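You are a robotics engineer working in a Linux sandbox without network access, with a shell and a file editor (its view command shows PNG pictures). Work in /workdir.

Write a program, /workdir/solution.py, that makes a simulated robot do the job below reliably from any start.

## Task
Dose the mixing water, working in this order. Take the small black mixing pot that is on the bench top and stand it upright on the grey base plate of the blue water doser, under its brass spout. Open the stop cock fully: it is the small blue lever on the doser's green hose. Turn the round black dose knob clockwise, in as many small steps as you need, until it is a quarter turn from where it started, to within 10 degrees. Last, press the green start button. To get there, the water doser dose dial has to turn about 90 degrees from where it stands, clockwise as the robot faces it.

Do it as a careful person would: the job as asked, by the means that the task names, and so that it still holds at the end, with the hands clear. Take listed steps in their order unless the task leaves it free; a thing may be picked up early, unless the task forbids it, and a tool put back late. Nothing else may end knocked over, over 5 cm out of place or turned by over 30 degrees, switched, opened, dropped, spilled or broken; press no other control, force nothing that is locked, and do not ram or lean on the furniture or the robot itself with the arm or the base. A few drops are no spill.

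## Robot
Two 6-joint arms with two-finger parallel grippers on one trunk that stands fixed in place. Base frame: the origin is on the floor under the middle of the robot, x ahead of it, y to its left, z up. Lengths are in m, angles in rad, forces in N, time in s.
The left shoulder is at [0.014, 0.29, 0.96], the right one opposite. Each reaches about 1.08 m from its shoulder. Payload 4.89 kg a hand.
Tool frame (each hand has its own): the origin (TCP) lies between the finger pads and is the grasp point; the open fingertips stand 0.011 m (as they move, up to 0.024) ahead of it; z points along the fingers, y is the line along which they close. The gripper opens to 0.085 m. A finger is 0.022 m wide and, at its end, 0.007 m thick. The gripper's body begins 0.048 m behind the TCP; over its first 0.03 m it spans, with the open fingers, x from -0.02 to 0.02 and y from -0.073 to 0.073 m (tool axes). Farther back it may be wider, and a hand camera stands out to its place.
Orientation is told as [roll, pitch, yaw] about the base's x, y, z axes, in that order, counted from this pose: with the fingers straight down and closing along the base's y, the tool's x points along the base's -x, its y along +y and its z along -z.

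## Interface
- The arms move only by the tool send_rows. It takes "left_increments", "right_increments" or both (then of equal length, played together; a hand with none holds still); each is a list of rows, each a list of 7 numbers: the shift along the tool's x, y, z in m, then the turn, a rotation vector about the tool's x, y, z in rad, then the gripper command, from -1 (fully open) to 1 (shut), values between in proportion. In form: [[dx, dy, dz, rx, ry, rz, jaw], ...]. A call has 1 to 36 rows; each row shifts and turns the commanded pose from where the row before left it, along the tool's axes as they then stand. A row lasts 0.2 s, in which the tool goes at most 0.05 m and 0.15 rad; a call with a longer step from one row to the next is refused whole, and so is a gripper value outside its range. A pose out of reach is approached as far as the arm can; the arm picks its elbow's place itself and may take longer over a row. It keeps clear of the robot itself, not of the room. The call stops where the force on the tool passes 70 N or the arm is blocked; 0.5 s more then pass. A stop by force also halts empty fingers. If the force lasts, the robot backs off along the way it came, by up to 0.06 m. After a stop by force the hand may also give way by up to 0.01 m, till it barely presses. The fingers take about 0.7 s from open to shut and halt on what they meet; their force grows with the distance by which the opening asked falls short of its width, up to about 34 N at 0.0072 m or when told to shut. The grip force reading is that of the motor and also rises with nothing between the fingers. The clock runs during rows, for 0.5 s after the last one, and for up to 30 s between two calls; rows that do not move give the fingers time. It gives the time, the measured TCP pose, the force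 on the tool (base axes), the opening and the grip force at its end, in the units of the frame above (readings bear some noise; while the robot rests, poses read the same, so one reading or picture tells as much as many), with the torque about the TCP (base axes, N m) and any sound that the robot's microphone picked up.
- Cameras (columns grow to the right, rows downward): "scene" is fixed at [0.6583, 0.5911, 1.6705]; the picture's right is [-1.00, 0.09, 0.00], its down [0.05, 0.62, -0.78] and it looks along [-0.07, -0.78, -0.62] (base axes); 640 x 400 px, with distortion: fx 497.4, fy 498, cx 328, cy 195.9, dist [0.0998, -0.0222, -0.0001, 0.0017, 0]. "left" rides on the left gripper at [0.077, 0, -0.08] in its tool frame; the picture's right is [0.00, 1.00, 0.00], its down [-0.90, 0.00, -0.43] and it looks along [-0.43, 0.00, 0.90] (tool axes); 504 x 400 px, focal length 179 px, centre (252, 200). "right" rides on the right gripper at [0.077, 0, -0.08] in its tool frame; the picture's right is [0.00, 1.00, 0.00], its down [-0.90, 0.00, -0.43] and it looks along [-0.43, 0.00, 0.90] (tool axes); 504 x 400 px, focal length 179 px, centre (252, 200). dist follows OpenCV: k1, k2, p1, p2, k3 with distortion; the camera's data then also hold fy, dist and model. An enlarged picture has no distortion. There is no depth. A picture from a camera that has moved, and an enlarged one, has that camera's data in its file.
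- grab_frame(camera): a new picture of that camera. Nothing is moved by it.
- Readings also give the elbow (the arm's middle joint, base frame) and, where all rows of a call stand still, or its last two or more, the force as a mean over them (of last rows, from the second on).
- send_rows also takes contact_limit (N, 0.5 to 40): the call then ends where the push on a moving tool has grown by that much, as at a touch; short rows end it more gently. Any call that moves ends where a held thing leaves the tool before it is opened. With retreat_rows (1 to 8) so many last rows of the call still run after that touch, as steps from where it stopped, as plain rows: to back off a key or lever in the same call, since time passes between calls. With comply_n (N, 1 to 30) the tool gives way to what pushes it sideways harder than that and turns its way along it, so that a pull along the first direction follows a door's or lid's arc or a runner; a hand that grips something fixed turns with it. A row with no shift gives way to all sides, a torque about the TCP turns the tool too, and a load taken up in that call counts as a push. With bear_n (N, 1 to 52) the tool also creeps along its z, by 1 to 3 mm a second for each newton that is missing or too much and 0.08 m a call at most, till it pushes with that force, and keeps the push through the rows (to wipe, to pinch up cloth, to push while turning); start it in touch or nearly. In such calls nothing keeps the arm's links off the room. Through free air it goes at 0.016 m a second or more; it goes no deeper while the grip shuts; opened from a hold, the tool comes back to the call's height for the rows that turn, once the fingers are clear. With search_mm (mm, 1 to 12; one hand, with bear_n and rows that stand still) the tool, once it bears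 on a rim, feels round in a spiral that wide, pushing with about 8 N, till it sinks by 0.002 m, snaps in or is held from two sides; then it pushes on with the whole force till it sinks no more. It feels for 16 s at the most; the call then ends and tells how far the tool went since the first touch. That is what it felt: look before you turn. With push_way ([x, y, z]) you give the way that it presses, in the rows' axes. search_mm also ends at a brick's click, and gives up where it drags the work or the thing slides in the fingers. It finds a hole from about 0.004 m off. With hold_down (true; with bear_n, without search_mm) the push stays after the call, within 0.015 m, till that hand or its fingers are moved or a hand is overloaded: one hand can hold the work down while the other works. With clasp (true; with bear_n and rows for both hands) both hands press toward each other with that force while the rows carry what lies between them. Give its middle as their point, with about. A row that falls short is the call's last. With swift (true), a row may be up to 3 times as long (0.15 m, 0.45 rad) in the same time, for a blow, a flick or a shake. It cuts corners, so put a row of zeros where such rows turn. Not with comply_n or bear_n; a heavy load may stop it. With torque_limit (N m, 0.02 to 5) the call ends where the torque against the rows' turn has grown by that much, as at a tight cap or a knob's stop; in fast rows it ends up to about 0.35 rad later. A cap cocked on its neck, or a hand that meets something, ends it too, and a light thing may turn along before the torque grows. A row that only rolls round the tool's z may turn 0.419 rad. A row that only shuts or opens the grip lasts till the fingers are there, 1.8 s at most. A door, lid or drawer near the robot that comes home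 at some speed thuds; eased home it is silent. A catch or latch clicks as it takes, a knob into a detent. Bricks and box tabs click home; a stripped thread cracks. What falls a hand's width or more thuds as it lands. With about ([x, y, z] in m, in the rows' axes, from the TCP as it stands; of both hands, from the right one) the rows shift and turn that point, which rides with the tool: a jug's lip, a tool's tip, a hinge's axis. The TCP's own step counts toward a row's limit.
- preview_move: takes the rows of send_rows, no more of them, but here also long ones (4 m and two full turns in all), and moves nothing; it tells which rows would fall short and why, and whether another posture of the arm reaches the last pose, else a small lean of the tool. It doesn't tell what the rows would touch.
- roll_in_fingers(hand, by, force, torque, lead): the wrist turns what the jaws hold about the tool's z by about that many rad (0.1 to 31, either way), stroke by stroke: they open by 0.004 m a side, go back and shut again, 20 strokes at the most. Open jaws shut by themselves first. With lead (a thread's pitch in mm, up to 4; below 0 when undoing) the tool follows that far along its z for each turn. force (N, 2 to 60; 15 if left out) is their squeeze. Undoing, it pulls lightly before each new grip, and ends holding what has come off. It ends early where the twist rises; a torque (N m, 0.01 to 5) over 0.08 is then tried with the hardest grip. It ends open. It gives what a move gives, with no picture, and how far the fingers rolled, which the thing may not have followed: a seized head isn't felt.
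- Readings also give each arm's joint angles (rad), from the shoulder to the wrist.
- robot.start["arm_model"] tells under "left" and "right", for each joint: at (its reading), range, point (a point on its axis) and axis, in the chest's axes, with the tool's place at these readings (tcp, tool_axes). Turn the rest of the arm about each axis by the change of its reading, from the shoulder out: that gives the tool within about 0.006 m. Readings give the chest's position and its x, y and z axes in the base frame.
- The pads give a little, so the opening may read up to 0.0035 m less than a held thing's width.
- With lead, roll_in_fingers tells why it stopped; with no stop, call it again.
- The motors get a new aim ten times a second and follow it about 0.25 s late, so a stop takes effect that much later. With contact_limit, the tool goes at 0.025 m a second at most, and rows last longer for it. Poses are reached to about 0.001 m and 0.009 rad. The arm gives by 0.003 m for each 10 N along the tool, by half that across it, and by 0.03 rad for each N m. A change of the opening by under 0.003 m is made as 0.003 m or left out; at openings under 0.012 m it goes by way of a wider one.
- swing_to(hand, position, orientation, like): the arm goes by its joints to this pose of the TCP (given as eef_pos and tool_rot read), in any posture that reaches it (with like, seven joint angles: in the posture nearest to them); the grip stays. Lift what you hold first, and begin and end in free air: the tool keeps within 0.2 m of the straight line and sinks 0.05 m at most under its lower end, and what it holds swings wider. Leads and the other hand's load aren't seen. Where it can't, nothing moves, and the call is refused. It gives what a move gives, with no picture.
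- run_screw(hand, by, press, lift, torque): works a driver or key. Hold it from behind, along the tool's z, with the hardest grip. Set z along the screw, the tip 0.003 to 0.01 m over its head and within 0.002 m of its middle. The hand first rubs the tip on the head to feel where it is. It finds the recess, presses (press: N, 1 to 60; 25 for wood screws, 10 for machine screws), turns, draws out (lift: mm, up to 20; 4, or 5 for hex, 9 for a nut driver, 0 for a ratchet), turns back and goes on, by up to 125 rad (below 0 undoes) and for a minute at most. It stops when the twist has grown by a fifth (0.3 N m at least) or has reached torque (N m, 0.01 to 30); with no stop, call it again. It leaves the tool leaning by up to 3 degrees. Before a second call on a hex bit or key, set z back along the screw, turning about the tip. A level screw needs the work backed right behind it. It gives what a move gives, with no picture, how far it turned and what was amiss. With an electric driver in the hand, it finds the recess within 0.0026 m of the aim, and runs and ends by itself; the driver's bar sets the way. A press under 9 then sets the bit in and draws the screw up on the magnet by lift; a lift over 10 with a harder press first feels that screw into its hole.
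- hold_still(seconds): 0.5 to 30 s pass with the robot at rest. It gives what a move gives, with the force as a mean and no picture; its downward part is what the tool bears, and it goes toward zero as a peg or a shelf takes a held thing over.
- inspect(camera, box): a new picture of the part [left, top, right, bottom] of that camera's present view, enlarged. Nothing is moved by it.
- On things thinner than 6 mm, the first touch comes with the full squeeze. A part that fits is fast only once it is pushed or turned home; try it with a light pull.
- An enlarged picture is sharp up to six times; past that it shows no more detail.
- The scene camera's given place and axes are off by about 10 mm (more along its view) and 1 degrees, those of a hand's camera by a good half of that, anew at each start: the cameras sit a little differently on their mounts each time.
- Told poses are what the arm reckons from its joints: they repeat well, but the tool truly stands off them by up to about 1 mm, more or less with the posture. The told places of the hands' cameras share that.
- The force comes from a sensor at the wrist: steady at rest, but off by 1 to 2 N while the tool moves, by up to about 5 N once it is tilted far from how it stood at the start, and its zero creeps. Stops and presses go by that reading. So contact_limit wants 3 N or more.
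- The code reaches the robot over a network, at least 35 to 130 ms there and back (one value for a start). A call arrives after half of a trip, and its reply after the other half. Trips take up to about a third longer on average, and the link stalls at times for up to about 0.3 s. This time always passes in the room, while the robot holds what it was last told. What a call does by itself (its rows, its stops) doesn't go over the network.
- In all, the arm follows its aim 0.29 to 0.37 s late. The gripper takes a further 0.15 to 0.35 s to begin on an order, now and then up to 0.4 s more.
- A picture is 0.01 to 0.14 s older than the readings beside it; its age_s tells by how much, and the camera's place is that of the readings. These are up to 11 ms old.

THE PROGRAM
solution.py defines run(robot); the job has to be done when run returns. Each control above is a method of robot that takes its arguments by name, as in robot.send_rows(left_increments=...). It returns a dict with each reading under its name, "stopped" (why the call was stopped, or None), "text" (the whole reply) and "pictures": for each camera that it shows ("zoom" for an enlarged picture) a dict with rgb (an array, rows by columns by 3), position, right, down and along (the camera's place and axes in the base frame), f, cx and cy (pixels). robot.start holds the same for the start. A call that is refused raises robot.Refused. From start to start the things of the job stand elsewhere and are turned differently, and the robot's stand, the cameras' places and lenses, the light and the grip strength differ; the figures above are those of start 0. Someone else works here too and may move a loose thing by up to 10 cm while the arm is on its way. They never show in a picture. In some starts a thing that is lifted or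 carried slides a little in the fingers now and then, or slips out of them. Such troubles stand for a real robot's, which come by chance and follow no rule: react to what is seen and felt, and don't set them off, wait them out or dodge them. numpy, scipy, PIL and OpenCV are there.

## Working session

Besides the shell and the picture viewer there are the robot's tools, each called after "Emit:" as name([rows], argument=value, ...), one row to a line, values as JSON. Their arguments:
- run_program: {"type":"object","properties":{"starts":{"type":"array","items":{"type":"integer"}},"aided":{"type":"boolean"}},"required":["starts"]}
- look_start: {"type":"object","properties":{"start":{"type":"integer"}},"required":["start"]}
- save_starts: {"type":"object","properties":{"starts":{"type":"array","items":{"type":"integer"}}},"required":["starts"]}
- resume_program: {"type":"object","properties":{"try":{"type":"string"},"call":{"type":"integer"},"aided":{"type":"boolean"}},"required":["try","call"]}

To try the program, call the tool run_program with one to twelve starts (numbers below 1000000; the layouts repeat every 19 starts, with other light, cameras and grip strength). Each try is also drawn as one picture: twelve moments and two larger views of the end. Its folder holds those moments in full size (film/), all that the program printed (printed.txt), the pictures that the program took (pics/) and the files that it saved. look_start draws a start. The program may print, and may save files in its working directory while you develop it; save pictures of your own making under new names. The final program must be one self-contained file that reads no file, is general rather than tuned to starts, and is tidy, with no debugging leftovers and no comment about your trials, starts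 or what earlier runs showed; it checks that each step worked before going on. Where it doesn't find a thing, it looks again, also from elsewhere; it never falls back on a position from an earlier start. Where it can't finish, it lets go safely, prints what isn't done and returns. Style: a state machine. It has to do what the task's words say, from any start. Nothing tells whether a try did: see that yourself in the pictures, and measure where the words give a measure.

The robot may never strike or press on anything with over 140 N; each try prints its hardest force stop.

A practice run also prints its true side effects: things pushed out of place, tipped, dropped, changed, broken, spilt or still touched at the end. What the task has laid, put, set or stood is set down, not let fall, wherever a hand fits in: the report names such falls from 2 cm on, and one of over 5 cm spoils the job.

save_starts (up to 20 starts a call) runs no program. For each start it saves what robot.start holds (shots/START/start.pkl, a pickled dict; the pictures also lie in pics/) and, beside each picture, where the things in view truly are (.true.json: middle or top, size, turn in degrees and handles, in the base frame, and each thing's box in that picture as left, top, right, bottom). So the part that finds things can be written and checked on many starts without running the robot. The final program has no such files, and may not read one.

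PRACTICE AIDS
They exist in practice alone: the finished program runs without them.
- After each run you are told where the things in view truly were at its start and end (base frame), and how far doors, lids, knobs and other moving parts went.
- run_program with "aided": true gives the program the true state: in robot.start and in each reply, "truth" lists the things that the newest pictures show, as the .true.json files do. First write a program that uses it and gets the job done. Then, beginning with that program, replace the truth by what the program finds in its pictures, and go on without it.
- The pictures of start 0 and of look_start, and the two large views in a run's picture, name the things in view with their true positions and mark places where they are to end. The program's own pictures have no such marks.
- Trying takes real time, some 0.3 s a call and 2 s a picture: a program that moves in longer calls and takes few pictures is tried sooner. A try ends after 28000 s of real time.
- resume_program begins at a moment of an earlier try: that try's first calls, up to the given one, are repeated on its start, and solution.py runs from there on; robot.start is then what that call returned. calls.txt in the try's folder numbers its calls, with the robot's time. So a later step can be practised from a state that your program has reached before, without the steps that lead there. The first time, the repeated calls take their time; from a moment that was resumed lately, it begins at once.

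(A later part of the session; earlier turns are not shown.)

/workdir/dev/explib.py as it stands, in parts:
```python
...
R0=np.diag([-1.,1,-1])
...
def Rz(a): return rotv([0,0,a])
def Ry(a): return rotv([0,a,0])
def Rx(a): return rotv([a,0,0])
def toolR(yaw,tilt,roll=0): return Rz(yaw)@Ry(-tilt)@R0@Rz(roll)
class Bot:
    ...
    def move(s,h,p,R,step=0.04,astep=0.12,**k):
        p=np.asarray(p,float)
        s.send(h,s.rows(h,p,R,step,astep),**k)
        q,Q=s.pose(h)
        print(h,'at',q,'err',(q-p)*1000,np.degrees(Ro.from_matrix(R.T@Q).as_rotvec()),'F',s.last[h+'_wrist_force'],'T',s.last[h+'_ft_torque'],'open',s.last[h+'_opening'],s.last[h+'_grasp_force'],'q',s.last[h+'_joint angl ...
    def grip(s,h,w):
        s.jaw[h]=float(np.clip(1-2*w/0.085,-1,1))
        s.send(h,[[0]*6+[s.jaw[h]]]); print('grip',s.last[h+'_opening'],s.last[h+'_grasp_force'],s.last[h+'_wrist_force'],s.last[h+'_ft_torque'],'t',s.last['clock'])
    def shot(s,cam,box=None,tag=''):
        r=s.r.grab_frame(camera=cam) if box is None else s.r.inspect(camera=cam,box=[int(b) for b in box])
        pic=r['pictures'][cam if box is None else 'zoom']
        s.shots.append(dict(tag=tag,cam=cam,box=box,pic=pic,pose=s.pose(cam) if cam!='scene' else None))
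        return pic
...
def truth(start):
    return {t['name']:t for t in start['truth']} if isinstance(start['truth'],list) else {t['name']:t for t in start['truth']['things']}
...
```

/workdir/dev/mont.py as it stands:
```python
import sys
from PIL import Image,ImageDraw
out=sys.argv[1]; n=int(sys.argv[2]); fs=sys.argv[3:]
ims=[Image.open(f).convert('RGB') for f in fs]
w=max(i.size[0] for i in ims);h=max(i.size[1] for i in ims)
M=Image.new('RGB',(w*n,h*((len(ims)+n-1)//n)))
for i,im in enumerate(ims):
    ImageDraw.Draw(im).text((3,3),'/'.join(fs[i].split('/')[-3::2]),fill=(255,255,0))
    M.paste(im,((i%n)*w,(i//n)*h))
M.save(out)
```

```bash
cd /workdir; cat > dev/e3.py <<'E'
def aim(target,yaw,tilt,roll,dist):
    R=toolR(yaw,np.radians(tilt),np.radians(roll))
    cam=np.asarray(target)-dist*R@np.array([-0.15,0,0.989])
    return cam-R@np.array([0.077,0,-0.08]),R
def rim(c,z0,head,side,tilt,depth=0.01):
    tap=np.radians(7.5)
    R=Rz(head)@Rx(-side*tap)@Ry(-tilt)@R0
    r=0.0715-depth*np.tan(tap)
    return np.array([c[0],c[1],z0+0.111-depth])+Rz(head)@[0,side*r,0],R
def run(robot):
    b=Bot(robot); T=truth(robot.start); rad=np.radians
    o=np.array(T['doser stand']['top']); o[2]=0; yaw=np.radians(T['doser stand']['yaw']-180); D=lambda *v:o+Rz(yaw)@np.array(v,float)
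    def still(h,s=0.5):
        b.last=robot.hold_still(seconds=s); print('   still',b.last[h+'_wrist_force'],b.last[h+'_ft_torque'],b.last[h+'_opening'],b.last[h+'_grasp_force'],b.last['text'].split('sound')[-1][:80] if 'sound' in b.last['text'] else '')
    def tru(name):
        print('   TRUE',[{k:v for k,v in t.items() if k in('centre','tilt','now','foot_top_z')} for t in (b.last['truth'] if isinstance(b.last['truth'],list) else b.last['truth']['things']) if name in t['name']])
    def look(cam,name,box=None):
        b.last=robot.grab_frame(camera=cam); tru(name)
    h='right'
    b.move('left',[0.3,0.5,1.3],toolR(0,0))
    c=T['mixing pot']['centre']
    p,R=rim(c,0.86,yaw+rad(20),1,rad(35))
    b.grip(h,0.045)
    b.move(h,p-R[:,2]*0.1,R); look(h,'pot')
    b.move(h,p,R,step=0.01,contact_limit=8); still(h); look(h,'pot')
    b.grip(h,0); still(h); look(h,'pot')
    b.move(h,p+[0,0,0.025],R,step=0.005); still(h,1); look(h,'pot'); b.shot('scene',[130,130,330,300])
    p2,R2=rim(D(0,0,0),0.872,yaw+rad(30),1,rad(35))
    b.move(h,p2+[0,0,0.013],R2,step=0.015); still(h,1); look(h,'pot'); b.shot('scene',[130,200,330,400])
    b.move(h,p2-[0,0,0.01],R2,step=0.002,contact_limit=4); still(h); look(h,'pot'); print(b.last['text'])
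    b.grip(h,0.04); still(h); look(h,'pot')
    b.move(h,p2-R2[:,2]*0.1,R2,step=0.02); look(h,'pot')
    b.move(h,D(-0.3,-0.25,1.2),toolR(yaw,rad(60)))
    # lever
    h='left'; b.grip(h,0)
    R=toolR(yaw,rad(75))
    def peg(a,r=0.058,off=0.022):
        a=rad(a); return D(0.046,0.17+r*np.cos(a)+off*np.sin(a),1.09-r*np.sin(a)+off*np.cos(a))-R[:,2]*0.010
    b.move(h,peg(-8)-R[:,2]*0.1,R); look(h,'cock'); b.move(h,peg(-8),R,step=0.01,contact_limit=8); look(h,'cock')
    for a in range(0,115,10):
        b.move(h,peg(a),R,step=0.003,contact_limit=15); still(h); b.last=robot.grab_frame(camera='scene'); tru('cock')
        if np.linalg.norm(b.last[h+'_wrist_force'])>25: break
    b.move(h,peg(90,off=0.035),R,step=0.005); b.move(h,peg(90,off=0.035)-R[:,2]*0.15,R); look(h,'cock')
    b.move('left',[0.3,0.5,1.3],toolR(0,0))
    # knob
    h='right'; b.grip(h,0.03)
    p=D(-0.066,0.068,1.2); R=toolR(yaw,rad(90),rad(-60))
    b.move(h,p-R[:,2]*0.08,R); look(h,'dose dial'); b.move(h,p,R,step=0.01,contact_limit=6); still(h); look(h,'dose dial')
    b.grip(h,0); still(h); look(h,'dose dial')
    for a in range(-45,31,15):
        b.move(h,p,toolR(yaw,rad(90),rad(a)),astep=0.05); still(h); look(h,'dose dial')
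    R=toolR(yaw,rad(90),rad(30))
    b.grip(h,0.03); still(h); b.move(h,p-R[:,2]*0.08,R); look(h,'dose dial')
    b.grip(h,0); R=toolR(yaw,rad(90),0); p=D(-0.044-0.024,-0.025,1.17)
    b.move(h,p-R[:,2]*0.03,R); look(h,'start')
    for d in np.arange(-0.004,0.012,0.002):
        b.move(h,p+R[:,2]*d,R,step=0.004); still(h); b.last=robot.grab_frame(camera='scene'); tru('start')
        if np.linalg.norm(b.last[h+'_wrist_force'])>15: break
    b.move(h,p-R[:,2]*0.05,R); b.grip(h,0.085)
    b.move(h,*aim(D(-0.03,0,1.13),yaw,65,0,0.3))
    for i in range(6):
        b.shot(h,[130,20,370,230]); still(h,3)
    look('scene','')
E
cat dev/explib.py dev/e3.py > solution.py
```

```text
(no output)
```

Emit:
run_program(starts=[0], aided=true)

```text
start 0: the program crashed; ended at 8 s after 4 calls; force stops 0; side effects: none; picture: runs/005_start0/film.png
truly, at the start (base frame, m): mixing pot middle [0.828, -0.346, 0.915], turned 53.0 degrees; doser stand top [0.83, -0.05, 0.872], turned 180.0 degrees; water doser stop cock middle [0.878, 0.148, 1.09], turned to 0.0 degrees (shut 0.0, open 90.0); water doser dose dial middle [0.787, 0.018, 1.2], turned to 0.0 degrees (shut 0.0, open 120.0); water doser start button middle [0.79, -0.075, 1.17], slid to -0.0 (shut 0.0, open 0.005); water doser stop button middle [0.79, -0.13, 1.17], slid to -0.0 (shut 0.0, open 0.005)
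truly, at the end (base frame, m): mixing pot middle [0.828, -0.346, 0.915], turned 53.0 degrees; doser stand top [0.83, -0.05, 0.872], turned 180.0 degrees; water doser stop cock middle [0.878, 0.148, 1.09], turned to 0.0 degrees (shut 0.0, open 90.0); water doser dose dial middle [0.787, 0.018, 1.2], turned to 0.0 degrees (shut 0.0, open 120.0); water doser start button middle [0.79, -0.075, 1.17], slid to -0.0 (shut 0.0, open 0.005); water doser stop button middle [0.79, -0.13, 1.17], slid to -0.0 (shut 0.0, open 0.005); plaster mixer speed dial middle [0.906, -0.508, 1.01], turned to 0.0 degrees (shut 0.0, open 90.0); plaster mixer paddle middle [0.83, -0.6, 1.104], turned to 0.0 degrees (shut 0.0, open 360.0); water doser plug middle [1.087, -0.25, 0.98], turned -90.0 degrees; water doser cord middle [1.047, -0.191, 0.881]; water doser motor valve middle [0.91, -0.05, 1.277], turned to 0.0 degrees (shut 0.0, open 90.0); plaster mixer head middle [0.877, -0.6, 1.302], slid to 0.0 (shut 0.0, open 0.155); cotton rag middle [0.677, 0.1, 0.864], its own corners [[0.736, 0.149, 0.861], [0.731, 0.149, 0.863], [0.73, 0.151, 0.864], [0.735, 0.143, 0.866]], 26% lying open; plaster mixer switch middle [0.906, -0.693, 1.01], turned to 0.0 degrees (shut 0.0, open 90.0)
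truly, parts that move: water doser stop cock turns from 0 (shut) to 90 (open) degrees: 0 at the start, 0 to 0 on the way, 0 at the end; water doser dose dial turns from 0 (shut) to 120 (open) degrees: 0 at the start, 0 to 0 on the way, 0 at the end; water doser start button slides from 0 (shut) to 5 (open) mm: -0 at the start, -0 to -0 on the way, -0 at the end; water doser stop button slides from 0 (shut) to 5 (open) mm: -0 at the start, -0 to -0 on the way, -0 at the end; plaster mixer speed dial turns from 0 (shut) to 90 (open) degrees: 0 at the start, 0 to 0 on the way, 0 at the end; plaster mixer paddle turns from 0 (shut) to 360 (open) degrees: 0 at the start, 0 to 0 on the way, 0 at the end; water doser motor valve turns from 0 (shut) to 90 (open) degrees: 0 at the start, 0 to 0 on the way, 0 at the end; plaster mixer head slides from 0 (shut) to 155 (open) mm: 0 at the start, 0 to 0 on the way, 0 at the end
left at [0.2992 0.5004 1.3006] err [-0.8  0.4  0.6] [ 0.2293 -0.1144  0.1148] F [0.6, 0.4, -0.6] T [-0.04, 0.07, -0.01] open 0.0851 0.0 q [-0.888, -0.527, 0.0, 1.517, 0.988, 1.567, -0.89] t 2.5
grip 0.0452 0.0 [0.4, 0.3, 0.0] [-0.05, 0.06, -0.01] t 4.0
right at [ 0.7458 -0.2898  1.0417] err [-0.6404 -0.1807 -0.5144] [0.0017 0.3078 0.1521] F [0.0, 0.4, 0.5] T [-0.05, 0.0, -0.02] open 0.0452 0.1 q [-0.049, 0.274, 0.0, 1.794, 2.677, 1.447, -0.398] t 7.3
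   TRUE [{'centre': [0.828, -0.346, 0.915], 'tilt': 0, 'foot_top_z': [0.86, 0.971]}]
Traceback (most recent call last):
  File "solution.py", line 67, in run
    b.move(h,p,R,step=0.01,contact_limit=8); still(h); look(h,'pot')
    ~~~~~~^^^^^^^^^^^^^^^^^^^^^^^^^^^^^^^^^
  File "solution.py", line 26, in move
    s.send(h,s.rows(h,p,R,step,astep),**k)
             ~~~~~~^^^^^^^^^^^^^^^^^^
  File "solution.py", line 16, in rows
    p0,Ra=start or s.pose(h)
                   ~~~~~~^^^
  File "solution.py", line 14, in pose
    return np.array(s.last[h+'_eef_pos']),Ro.from_euler('xyz',s.last[h+'_tool_rot']).as_matrix()@R0
                    ~~~~~~^^^^^^^^^^^^^^
KeyError: 'right_eef_pos'
```

```bash
cd /workdir; sed -i 's/b.last=robot.grab_frame(camera=\([a-z'"'"']*\))/b.last={**b.last,**robot.grab_frame(camera=\1)}/' dev/e3.py; grep -n grab_frame dev/e3.py; cat dev/explib.py dev/e3.py > solution.py
```

```text
18:        b.last={**b.last,**robot.grab_frame(camera=cam)}; tru(name)
41:        b.move(h,peg(a),R,step=0.003,contact_limit=15); still(h); b.last={**b.last,**robot.grab_frame(camera='scene')}; tru('cock')
57:        b.move(h,p+R[:,2]*d,R,step=0.004); still(h); b.last={**b.last,**robot.grab_frame(camera='scene')}; tru('start')
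```

Emit:
run_program(starts=[0], aided=true)

```text
start 0: the program ran to its end; ended at 172 s after 146 calls; force stops 0; side effects: none; picture: runs/006_start0/film.png
truly, at the start (base frame, m): mixing pot middle [0.828, -0.346, 0.915], turned 53.0 degrees; doser stand top [0.83, -0.05, 0.872], turned 180.0 degrees; water doser stop cock middle [0.878, 0.148, 1.09], turned to 0.0 degrees (shut 0.0, open 90.0); water doser dose dial middle [0.787, 0.018, 1.2], turned to 0.0 degrees (shut 0.0, open 120.0); water doser start button middle [0.79, -0.075, 1.17], slid to -0.0 (shut 0.0, open 0.005); water doser stop button middle [0.79, -0.13, 1.17], slid to -0.0 (shut 0.0, open 0.005)
truly, at the end (base frame, m): mixing pot middle [0.834, -0.047, 0.927], turned 66.0 degrees; doser stand top [0.83, -0.05, 0.872], turned 180.0 degrees; water doser stop cock middle [0.878, 0.12, 1.061], turned to 90.0 degrees (shut 0.0, open 90.0); water doser dose dial middle [0.787, 0.018, 1.2], turned to 89.9 degrees (shut 0.0, open 120.0); water doser start button middle [0.79, -0.075, 1.17], slid to -0.0 (shut 0.0, open 0.005); water doser stop button middle [0.79, -0.13, 1.17], slid to -0.0 (shut 0.0, open 0.005); water doser motor valve middle [0.91, -0.05, 1.277], turned to -0.0 degrees (shut 0.0, open 90.0); cotton rag middle [0.677, 0.1, 0.864], its own corners [[0.736, 0.149, 0.861], [0.731, 0.149, 0.863], [0.73, 0.151, 0.864], [0.735, 0.143, 0.866]], 26% lying open
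truly, parts that move: water doser stop cock turns from 0 (shut) to 90 (open) degrees: 0 at the start, 0 to 90 on the way, 90 at the end; water doser dose dial turns from 0 (shut) to 120 (open) degrees: 0 at the start, 0 to 89.9 on the way, 89.9 at the end; water doser start button slides from 0 (shut) to 5 (open) mm: -0 at the start, -0 to 5 on the way, -0 at the end; water doser stop button slides from 0 (shut) to 5 (open) mm: -0 at the start, -0 to -0 on the way, -0 at the end; plaster mixer speed dial turns from 0 (shut) to 90 (open) degrees: 0 at the start, 0 to 0 on the way, 0 at the end; plaster mixer paddle turns from 0 (shut) to 360 (open) degrees: 0 at the start, 0 to 0 on the way, 0 at the end; water doser motor valve turns from 0 (shut) to 90 (open) degrees: 0 at the start, 0 to 89.5 on the way, -0 at the end; plaster mixer head slides from 0 (shut) to 155 (open) mm: 0 at the start, 0 to 0 on the way, 0 at the end
35.7
   still [-0.7, 0.1, 1.4] [0.01, 0.08, -0.09] 0.0 24.0 
   TRUE [{'centre': [0.792, -0.075, 1.17], 'now': 0.0018}]
right at [ 0.7657 -0.0749  1.1696] err [-0.3  0.1 -0.4] [ 0.0573 -0.0075  0.0089] F [-1.1, -0.4, 2.0] T [0.01, 0.16, -0.07] open 0.0 24.1 q [0.405, 0.625, 0.0, 1.59, 3.784, 1.976, 0.0] t 137.7
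   still [-1.4, -0.1, 2.3] [0.01, 0.17, -0.07] 0.0 24.0 
   TRUE [{'centre': [0.794, -0.075, 1.17], 'now': 0.0033}]
right at [ 0.7674 -0.075   1.1698] err [-0.6  0.  -0.2] [-0.0573  0.2015 -0.082 ] F [-3.4, 0.3, 1.2] T [0.01, 0.17, -0.04] open 0.0 23.8 q [0.405, 0.625, 0.0, 1.587, 3.777, 1.974, 0.0] t 139.8
   still [-3.8, 0.4, 1.3] [0.02, 0.19, -0.03] 0.0 24.1 
   TRUE [{'centre': [0.795, -0.075, 1.17], 'now': 0.005}]
right at [ 0.7676 -0.075   1.1697] err [-2.4  0.  -0.3] [-0.0573 -0.0362 -0.0963] F [-10.8, -0.5, 1.4] T [0.03, 0.28, -0.04] open 0.0 24.4 q [0.403, 0.628, 0.0, 1.583, 3.784, 1.974, -0.002] t 141.8
   still [-10.4, -0.5, 1.4] [0.04, 0.28, -0.03] 0.0 23.6 
   TRUE [{'centre': [0.795, -0.075, 1.17], 'now': 0.005}]
right at [ 0.7678 -0.075   1.1697] err [-4.2  0.  -0.3] [-0.0573 -0.0248 -0.0999] F [-21.2, -1.1, 1.3] T [0.0, 0.3, -0.07] open 0.0 23.7 q [0.403, 0.63, 0.0, 1.583, 3.782, 1.972, -0.002] t 144.2
   still [-21.1, -1.2, 1.3] [0.02, 0.31, -0.06] 0.0 24.0 
   TRUE [{'centre': [0.795, -0.075, 1.17], 'now': 0.005}]
right at [ 0.7204 -0.0749  1.1707] err [8.4 0.1 0.7] [-0.2292 -0.147   0.3606] F [0.6, 0.0, 1.5] T [0.02, 0.2, 0.0] open 0.0 27.8 q [0.44, 0.555, 0.0, 1.71, 3.84, 2.007, 0.005] t 146.5
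grip 0.0851 0.0 [0.8, 0.1, 1.7] [0.03, 0.24, 0.0] t 148.4
right at [ 0.6165 -0.0497  1.2506] err [-0.6269  0.3     0.0168] [ 0.152  -0.0888 -0.1688] F [1.5, 0.1, 1.1] T [0.01, 0.21, 0.0] open 0.0851 0.1 q [0.562, 0.143, 0.0, 1.728, 2.937, 2.079, 0.257] t 149.9
   still [0.8, 0.0, 1.0] [0.0, 0.15, 0.0] 0.0851 0.0 
   still [1.0, 0.0, 1.0] [-0.01, 0.16, -0.01] 0.0851 0.1 
   still [1.0, 0.0, 0.9] [0.0, 0.15, 0.01] 0.0851 0.1 
   still [1.1, -0.1, 1.0] [0.0, 0.19, 0.02] 0.0851 0.2 
   still [1.2, -0.3, 1.0] [0.01, 0.18, 0.05] 0.0851 0.0 
   still [1.1, -0.2, 1.0] [0.01, 0.18, 0.03] 0.0851 0.1 
   TRUE [{'centre': [0.834, -0.047, 0.927], 'tilt': 0, 'foot_top_z': [0.872, 0.983]}, {}, {'centre': [0.878, 0.12, 1.061], 'now': 90.0}, {'centre': [0.787, 0.018, 1.2], 'now': 89.9}, {'centre': [0.79, -0.075, 1.17], 'now': -0.0}, {'centre': [0.79, -0.13, 1.17], 'now': -0.0}, {'centre': [0.91, -0.05, 1.277], 'now': -0.0}, {'centre': [0.677, 0.1, 0.864]}]
```

```bash
cd /workdir; sed -e 's/ q \[.*\] t/ t/' runs/006_start0/printed.txt | cut -c1-190 | head -135; ls runs/006_start0/pics | grep png | tr '\n' ' '
```

```text
left at [0.2989 0.4998 1.3005] err [-1.1 -0.2  0.5] [ 0.2293 -0.1144  0.1148] F [0.4, 0.3, -0.7] T [-0.05, 0.04, 0.0] open 0.0851 0.0 t 2.5
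grip 0.0452 0.0 [0.5, 0.5, 0.0] [-0.08, 0.06, 0.0] t 4.0
right at [ 0.7461 -0.2892  1.0425] err [-0.3404  0.4193  0.2856] [-0.0214  0.0368 -0.0915] F [0.0, 0.0, 0.5] T [0.0, -0.01, 0.02] open 0.0452 0.1 t 7.4
   TRUE [{'centre': [0.828, -0.346, 0.915], 'tilt': 0, 'foot_top_z': [0.86, 0.971]}]
right at [ 0.8035 -0.2798  0.9601] err [-0.4958  0.2491 -0.9   ] [ 0.0932  0.0367 -0.0915] F [0.4, 0.2, 0.9] T [-0.04, 0.12, 0.01] open 0.0452 0.0 t 12.2
   still [0.2, 0.3, 1.0] [-0.05, 0.08, 0.0] 0.0452 0.0 
   TRUE [{'centre': [0.828, -0.346, 0.915], 'tilt': 0, 'foot_top_z': [0.86, 0.971]}]
grip 0.0076 33.9 [0.4, -0.2, 0.7] [0.04, 0.1, 0.02] t 15.1
   still [0.5, 0.0, 0.8] [0.0, 0.1, -0.01] 0.0076 33.7 
   TRUE [{'centre': [0.831, -0.343, 0.916], 'tilt': 0, 'foot_top_z': [0.86, 0.972]}]
right at [ 0.8038 -0.2794  0.9858] err [-0.1958  0.6491 -0.2   ] [-0.145   0.0173  0.1503] F [0.2, 0.3, -1.0] T [0.04, 0.08, -0.01] open 0.0076 33.7 t 18.1
   still [0.0, 0.3, -1.0] [0.04, 0.05, -0.02] 0.0076 33.7 
   TRUE [{'centre': [0.832, -0.343, 0.942], 'tilt': 0, 'foot_top_z': [0.886, 0.997]}]
right at [0.7948 0.0111 0.9856] err [-0.1083  0.3193 -0.4   ] [ 0.0612 -0.4534  0.1083] F [0.4, -0.1, -0.3] T [0.07, 0.17, 0.04] open 0.0076 34.0 t 24.6
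   still [0.7, 0.2, 0.4] [0.01, 0.25, 0.01] 0.0076 33.7 
   TRUE [{'centre': [0.834, -0.048, 0.94], 'tilt': 1, 'foot_top_z': [0.884, 0.997]}]
STOP stopped in row 10 (right hand): the force on the tool changed by as much as was asked; the commanded pose now lies on the row's line, as far along as the tool got
right at [0.7953 0.0105 0.973 ] err [ 0.3917 -0.2807 10.    ] [ 0.1677 -0.129  -0.0391] F [-0.2, 0.3, 1.9] T [-0.01, 0.01, -0.02] open 0.0076 34.0 t 28.9
   still [0.2, 0.5, 1.4] [-0.02, 0.06, -0.01] 0.0076 34.1 
   TRUE [{'centre': [0.834, -0.047, 0.928], 'tilt': 1, 'foot_top_z': [0.871, 0.985]}]
taken
grip 0.04 0.1 [-0.2, 0.4, 1.3] [-0.08, 0.06, -0.01] t 31.4
   still [-0.2, 0.3, 1.1] [-0.07, 0.04, -0.01] 0.04 0.0 
   TRUE [{'centre': [0.834, -0.047, 0.927], 'tilt': 0, 'foot_top_z': [0.872, 0.983]}]
right at [ 0.7394 -0.0084  1.0536] err [-0.489   0.2385 -0.6144] [-0.0781 -0.1066  0.1   ] F [0.8, 0.0, 0.2] T [-0.01, 0.09, 0.03] open 0.04 0.0 t 34.4
   TRUE [{'centre': [0.834, -0.047, 0.927], 'tilt': 0, 'foot_top_z': [0.872, 0.983]}]
right at [ 0.5302 -0.3004  1.1994] err [ 0.2 -0.4 -0.6] [-0.2636 -0.2178 -0.0859] F [0.6, 0.8, 0.7] T [-0.05, 0.13, -0.08] open 0.04 0.1 t 37.2
grip 0.0 27.7 [-0.1, -0.3, -0.7] [0.02, -0.01, -0.02] t 39.0
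left at [0.7703 0.1751 1.1488] err [0.5518 0.7263 0.472 ] [-0.1984 -0.2308 -0.2341] F [-1.0, 1.4, 1.1] T [-0.08, 0.09, -0.17] open 0.0 27.3 t 43.6
   TRUE [{'centre': [0.878, 0.148, 1.09], 'now': 0.0}]
left at [0.8664 0.1733 1.1223] err [ 0.0593 -1.0737 -0.1461] [ 0.1857  0.1139 -0.1048] F [-1.0, 1.8, 0.4] T [-0.1, 0.01, -0.22] open 0.0 27.7 t 49.3
   TRUE [{'centre': [0.878, 0.148, 1.09], 'now': 0.0}]
left at [0.8667 0.1784 1.1138] err [ 0.3593  0.4    -0.7882] [0.0101 0.1103 0.3585] F [-0.6, 1.0, 0.9] T [-0.05, 0.07, -0.1] open 0.0 27.4 t 50.9
   still [-0.8, 1.3, 0.8] [-0.07, 0.05, -0.14] 0.0 27.3 
   TRUE [{'centre': [0.878, 0.148, 1.09], 'now': 0.0}]
left at [0.866  0.1808 1.1052] err [-0.3407 -0.1391  1.0176] [ 0.2487 -0.0012 -0.1483] F [-0.9, 0.6, 2.7] T [-0.08, 0.07, -0.12] open 0.0 27.9 t 53.5
   still [-1.2, 1.3, 1.5] [-0.08, 0.07, -0.17] 0.0 26.9 
   TRUE [{'centre': [0.878, 0.148, 1.086], 'now': 8.4}]
left at [0.8662 0.1825 1.0933] err [-0.1407  0.4734 -0.1243] [ 0.1934 -0.0013 -0.1631] F [-1.1, 0.9, 2.9] T [-0.08, 0.05, -0.13] open 0.0 27.6 t 56.2
   still [-0.8, 1.3, 2.6] [-0.1, 0.06, -0.18] 0.0 27.8 
   TRUE [{'centre': [0.878, 0.147, 1.08], 'now': 19.5}]
left at [0.8661 0.1807 1.0826] err [-0.2407 -0.5295 -0.0407] [-0.4243 -0.1164  0.1762] F [-0.3, 1.9, 3.0] T [-0.09, 0.09, -0.19] open 0.0 27.1 t 58.9
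   still [-0.2, 1.8, 1.9] [-0.09, 0.01, -0.19] 0.0 27.2 
   TRUE [{'centre': [0.878, 0.145, 1.076], 'now': 29.5}]
left at [0.8664 0.1792 1.0727] err [0.0593 0.6281 0.5405] [ 0.2524 -0.1162 -0.1764] F [-0.7, 2.4, 1.9] T [-0.1, 0.1, -0.24] open 0.0 27.8 t 61.5
   still [-0.6, 2.2, 0.9] [-0.07, 0.04, -0.22] 0.0 27.2 
   TRUE [{'centre': [0.878, 0.142, 1.072], 'now': 38.9}]
left at [0.8662 0.174  1.0625] err [-0.1407 -0.1347  0.2011] [-0.0378  0.2836  0.2871] F [-0.9, 2.3, 2.5] T [-0.1, 0.0, -0.17] open 0.0 26.9 t 64.2
   still [-1.1, 2.3, 0.8] [-0.1, 0.07, -0.26] 0.0 26.8 
   TRUE [{'centre': [0.878, 0.138, 1.068], 'now': 50.8}]
left at [0.8665 0.1682 1.0541] err [0.1593 0.1474 0.7413] [ 0.0918 -0.2891 -0.2617] F [-0.8, 3.3, 2.6] T [-0.1, 0.07, -0.24] open 0.0 26.9 t 66.8
   still [-0.4, 2.8, 2.4] [-0.09, 0.08, -0.22] 0.0 27.5 
   TRUE [{'centre': [0.878, 0.134, 1.065], 'now': 59.8}]
left at [0.8663 0.1606 1.0454] err [-0.0407  0.0896 -0.2105] [-0.4756 -0.2878  0.1298] F [-1.5, 3.5, 1.0] T [-0.06, 0.05, -0.17] open 0.0 27.4 t 69.5
   still [-1.7, 3.0, 1.2] [-0.06, 0.13, -0.17] 0.0 27.5 
   TRUE [{'centre': [0.878, 0.13, 1.063], 'now': 69.8}]
left at [0.8665 0.1512 1.0397] err [ 0.1593 -0.5374  0.4104] [-0.0868  0.2277 -0.2105] F [0.6, 3.4, 2.2] T [-0.06, 0.22, -0.14] open 0.0 27.3 t 72.2
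   still [-0.6, 2.6, 2.1] [-0.07, 0.21, -0.16] 0.0 27.6 
   TRUE [{'centre': [0.878, 0.125, 1.062], 'now': 79.4}]
left at [0.866  0.1431 1.0345] err [-0.3407  1.1    -0.0882] [ 0.0237  0.1706 -0.18  ] F [-0.5, 3.5, 0.8] T [-0.08, 0.02, -0.21] open 0.0 27.4 t 74.8
   still [-0.7, 3.0, 0.1] [-0.05, 0.04, -0.16] 0.0 27.3 
   TRUE [{'centre': [0.878, 0.121, 1.061], 'now': 87.1}]
STOP stopped in row 4 (left hand): the force on the tool changed by as much as was asked; the commanded pose now lies on the row's line, as far along as the tool got
left at [0.8666 0.1397 1.0343] err [0.2593 8.1058 2.6509] [-0.2806 -0.0001 -0.0445] F [-1.1, 3.4, 1.5] T [-0.09, 0.14, -0.17] open 0.0 27.0 t 77.5
   still [-0.3, 4.4, 1.3] [-0.08, 0.13, -0.16] 0.0 27.1 
   TRUE [{'centre': [0.878, 0.12, 1.061], 'now': 90.0}]
STOP stopped in row 5 (left hand): the force on the tool changed by as much as was asked; the commanded pose now lies on the row's line, as far along as the tool got
left at [0.8665 0.1396 1.0342] err [ 0.1593 18.7639  3.6384] [-0.3739 -0.1155 -0.2064] F [-0.7, 3.5, 0.6] T [-0.06, 0.1, -0.16] open 0.0 27.4 t 80.2
   still [0.0, 4.8, 0.6] [-0.09, 0.08, -0.19] 0.0 27.9 
   TRUE [{'centre': [0.878, 0.12, 1.061], 'now': 90.0}]
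left at [0.8665 0.1544 1.0338] err [ 0.1593 -0.6    -0.7882] [0.1223 0.2249 0.376 ] F [-0.8, 1.7, 0.6] T [-0.08, 0.04, -0.21] open 0.0 27.7 t 82.8
left at [0.7207 0.156  1.0739] err [-0.7519  1.      0.489 ] [ 0.193  -0.2305 -0.1603] F [-0.9, 1.2, 0.3] T [-0.05, 0.01, -0.13] open 0.0 27.3 t 84.3
   TRUE [{'centre': [0.878, 0.12, 1.061], 'now': 90.0}]
left at [0.3004 0.4983 1.3014] err [ 0.4 -1.7  1.4] [-0.1717  0.1721 -0.1143] F [0.2, -0.5, -0.6] T [0.05, 0.03, -0.01] open 0.0 27.2 t 89.0
grip 0.0301 0.0 [1.2, 0.4, 1.5] [-0.02, 0.25, -0.03] t 90.4
right at [0.6841 0.0183 1.1999] err [ 0.1  0.3 -0.1] [0.1207 0.1882 0.1949] F [1.1, 0.0, 1.7] T [0.01, 0.23, 0.01] open 0.0301 0.0 t 93.2
   TRUE [{'centre': [0.787, 0.018, 1.2], 'now': 0.0}]
right at [0.7643 0.0179 1.2004] err [ 0.3 -0.1  0.4] [-0.2232 -0.2086 -0.0918] F [0.1, 0.1, 1.2] T [0.01, 0.17, -0.01] open 0.0301 0.1 t 97.4
   still [-0.4, -0.2, 0.9] [0.01, 0.13, 0.03] 0.0301 0.0 
   TRUE [{'centre': [0.787, 0.018, 1.2], 'now': 0.0}]
grip 0.0121 33.9 [-1.4, -0.6, 1.1] [-0.01, -0.1, 0.42] t 100.0
   still [-0.7, 0.5, 1.6] [0.1, 0.29, -0.23] 0.0121 33.1 
   TRUE [{'centre': [0.787, 0.018, 1.2], 'now': -0.0}]
right at [0.7643 0.0178 1.2004] err [ 0.3 -0.2  0.4] [ 0.0775 -0.0486  0.0918] F [1.8, 0.7, 5.2] T [0.02, 0.36, 0.01] open 0.0121 34.3 t 103.1
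   still [1.8, 1.4, 4.9] [0.02, -0.01, -0.25] 0.0121 33.7 
   TRUE [{'centre': [0.787, 0.018, 1.2], 'now': 15.1}]
right at [0.7643 0.0177 1.2005] err [ 0.3 -0.3  0.5] [ 0.1735 -0.0063 -0.2978] F [3.4, -0.3, 4.9] T [0.04, 0.13, -0.32] open 0.0121 33.8 t 106.1
   still [3.0, -0.8, 4.7] [0.03, 0.29, -0.22] 0.0121 34.1 
   TRUE [{'centre': [0.787, 0.018, 1.2], 'now': 29.7}]
right at [0.7642 0.0175 1.2006] err [ 0.2 -0.5  0.6] [ 0.3046 -0.1378 -0.1134] F [4.4, -1.3, 7.4] T [-0.01, -0.09, -0.12] open 0.0121 34.1 t 109.2
   still [2.9, -1.2, 6.9] [-0.02, -0.4, -0.01] 0.0121 33.4 
   TRUE [{'centre': [0.787, 0.018, 1.2], 'now': 45.0}]
right at [0.7642 0.0174 1.2007] err [ 0.2 -0.6  0.7] [ 0.     -0.0932 -0.0436] F [3.7, -3.2, 8.1] T [0.04, -0.41, -0.2] open 0.0121 33.6 t 112.2
   still [1.1, -3.4, 8.6] [0.01, -0.46, -0.23] 0.0121 33.8 
   TRUE [{'centre': [0.787, 0.018, 1.2], 'now': 60.0}]
right at [0.7641 0.0172 1.2007] err [ 0.1 -0.8  0.7] [ 0.1062 -0.0632  0.2862] F [2.0, -6.3, 9.2] T [-0.01, 0.49, -0.04] open 0.0121 33.6 t 115.3
   still [1.4, -6.6, 9.7] [-0.02, 0.43, -0.04] 0.0121 34.4 
   TRUE [{'centre': [0.787, 0.018, 1.2], 'now': 75.3}]
right at [0.7641 0.0171 1.2006] err [ 0.1 -0.9  0.6] [ 0.2849 -0.0061 -0.1033] F [2.6, -8.4, 11.0] T [0.0, -0.41, -0.4] open 0.0121 34.3 t 118.3
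   still [2.2, -8.5, 9.8] [0.02, 0.44, 0.06] 0.0121 34.0 
   TRUE [{'centre': [0.787, 0.018, 1.2], 'now': 89.9}]
grip 0.0295 0.0 [0.8, -0.1, 1.5] [0.01, 0.2, 0.02] t 121.6
   still [0.9, 0.0, 1.5] [0.01, 0.22, 0.0] 0.0295 0.1 
right at [0.6834 0.0217 1.1961] err [-0.6  3.7 -3.9] [-0.242   0.5941 -0.1074] F [1.6, 0.1, 1.8] T [0.03, 0.23, -0.02] open 0.0295 0.0 t 124.0
   TRUE [{'centre': [0.787, 0.018, 1.2], 'now': 89.9}]
grip 0.0 27.5 [1.4, 0.0, 1.9] [0.02, 0.25, 0.01] t 125.6
right at [ 0.7321 -0.0754  1.1699] err [ 0.1 -0.4 -0.1] [-0.2292  0.1624 -0.1447] F [-0.2, 0.3, 1.2] T [0.01, 0.18, -0.04] open 0.0 27.7 t 127.3
   TRUE [{'centre': [0.79, -0.075, 1.17], 'now': -0.0}]
right at [ 0.758  -0.0742  1.1705] err [0.  0.8 0.5] [-0.0573  0.0924 -0.0454] F [0.2, 0.1, 1.5] T [0.02, 0.23, -0.01] open 0.0 27.3 t 129.5
   still [0.3, 0.0, 2.0] [0.01, 0.28, 0.01] 0.0 27.2 
   TRUE [{'centre': [0.79, -0.075, 1.17], 'now': -0.0}]
right at [ 0.7602 -0.0755  1.1704] err [ 0.2 -0.5  0.4] [-0.1146  0.0921 -0.0459] F [0.7, 0.1, 1.2] T [0.01, 0.16, -0.01] open 0.0 27.4 t 131.6
   still [0.6, 0.2, 0.9] [0.01, 0.13, -0.03] 0.0 27.2 
   TRUE [{'centre': [0.79, -0.075, 1.17], 'now': -0.0}]
right at [ 0.7613 -0.0746  1.1693] err [-0.7  0.4 -0.7] [-0.0573 -0.3518  0.3609] F [0.0, 0.5, 0.8] T [0.01, 0.1, -0.06] open 0.0 27.4 t 133.6
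   still [0.1, 0.6, 0.7] [0.01, 0.1, -0.07] 0.0 27.3 
   TRUE [{'centre': [0.79, -0.075, 1.17], 'now': -0.0}]
right at [ 0.7639 -0.0757  1.1706] err [-0.1 -0.7  0.6] [ 0.4011  0.089  -0.0517] F [-0.8, 0.7, 0.8] T [0.0, 0.08, -0.12] open 0.0 24.1 t 135.7
   still [-0.7, 0.1, 1.4] [0.01, 0.08, -0.09] 0.0 24.0 
   TRUE [{'centre': [0.792, -0.075, 1.17], 'now': 0.0018}]
right at [ 0.7657 -0.0749  1.1696] err [-0.3  0.1 -0.4] [ 0.0573 -0.0075  0.0089] F [-1.1, -0.4, 2.0] T [0.01, 0.16, -0.07] open 0.0 24.1 t 137.7
   still [-1.4, -0.1, 2.3] [0.01, 0.17, -0.07] 0.0 24.0 
   TRUE [{'centre': [0.794, -0.075, 1.17], 'now': 0.0033}]
right at [ 0.7674 -0.075   1.1698] err [-0.6  0.  -0.2] [-0.0573  0.2015 -0.082 ] F [-3.4, 0.3, 1.2] T [0.01, 0.17, -0.04] open 0.0 23.8 t 139.8
   still [-3.8, 0.4, 1.3] [0.02, 0.19, -0.03] 0.0 24.1 
   TRUE [{'centre': [0.795, -0.075, 1.17], 'now': 0.005}]
right at [ 0.7676 -0.075   1.1697] err [-2.4  0.  -0.3] [-0.0573 -0.0362 -0.0963] F [-10.8, -0.5, 1.4] T [0.03, 0.28, -0.04] open 0.0 24.4 t 141.8
   still [-10.4, -0.5, 1.4] [0.04, 0.28, -0.03] 0.0 23.6 
   TRUE [{'centre': [0.795, -0.075, 1.17], 'now': 0.005}]
right at [ 0.7678 -0.075   1.1697] err [-4.2  0.  -0.3] [-0.0573 -0.0248 -0.0999] F [-21.2, -1.1, 1.3] T [0.0, 0.3, -0.07] open 0.0 23.7 t 144.2
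   still [-21.1, -1.2, 1.3] [0.02, 0.31, -0.06] 0.0 24.0 
   TRUE [{'centre': [0.795, -0.075, 1.17], 'now': 0.005}]
right at [ 0.7204 -0.0749  1.1707] err [8.4 0.1 0.7] [-0.2292 -0.147   0.3606] F [0.6, 0.0, 1.5] T [0.02, 0.2, 0.0] open 0.0 27.8 t 146.5
grip 0.0851 0.0 [0.8, 0.1, 1.7] [0.03, 0.24, 0.0] t 148.4
right at [ 0.6165 -0.0497  1.2506] err [-0.6269  0.3     0.0168] [ 0.152  -0.0888 -0.1688] F [1.5, 0.1, 1.1] T [0.01, 0.21, 0.0] open 0.0851 0.1 t 149.9
000_left.png 000_right.png 000_scene.png 005_right.png 009_right.png 012_right.png 016_right.png 017_zoom.png 021_right.png 022_zoom.png 025_right.png 029_right.png 031_right.png 037_left.png 040_left.png 043_scene.png 046_scene.png 049_scene.png 052_scene.png 055_scene.png 058_scene.png 061_scene.png 064_scene.png 067_scene.png 070_scene.png 073_scene.png 076_scene.png 079_left.png 084_right.png 088_right.png 091_right.png 095_right.png 098_right.png 102_right.png 105_right.png 109_right.png 112_right.png 117_right.png 120_right.png 124_scene.png 127_scene.png 130_scene.png 133_scene.png 136_scene.png 139_scene.png 142_scene.png 145_scene.png 149_zoom.png 152_zoom.png 154_zoom.png 156_zoom.png 159_zoom.png 161_zoom.png 163_scene.png 
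```

```bash
cd /workdir; P=runs/006_start0/pics; python3 dev/mont.py dev/m.png 4 $P/{005_right,009_right,016_right,021_right,031_right,037_left,079_left,084_right,088_right,117_right,149_zoom,161_zoom}.png
```

```text
(no output)
```

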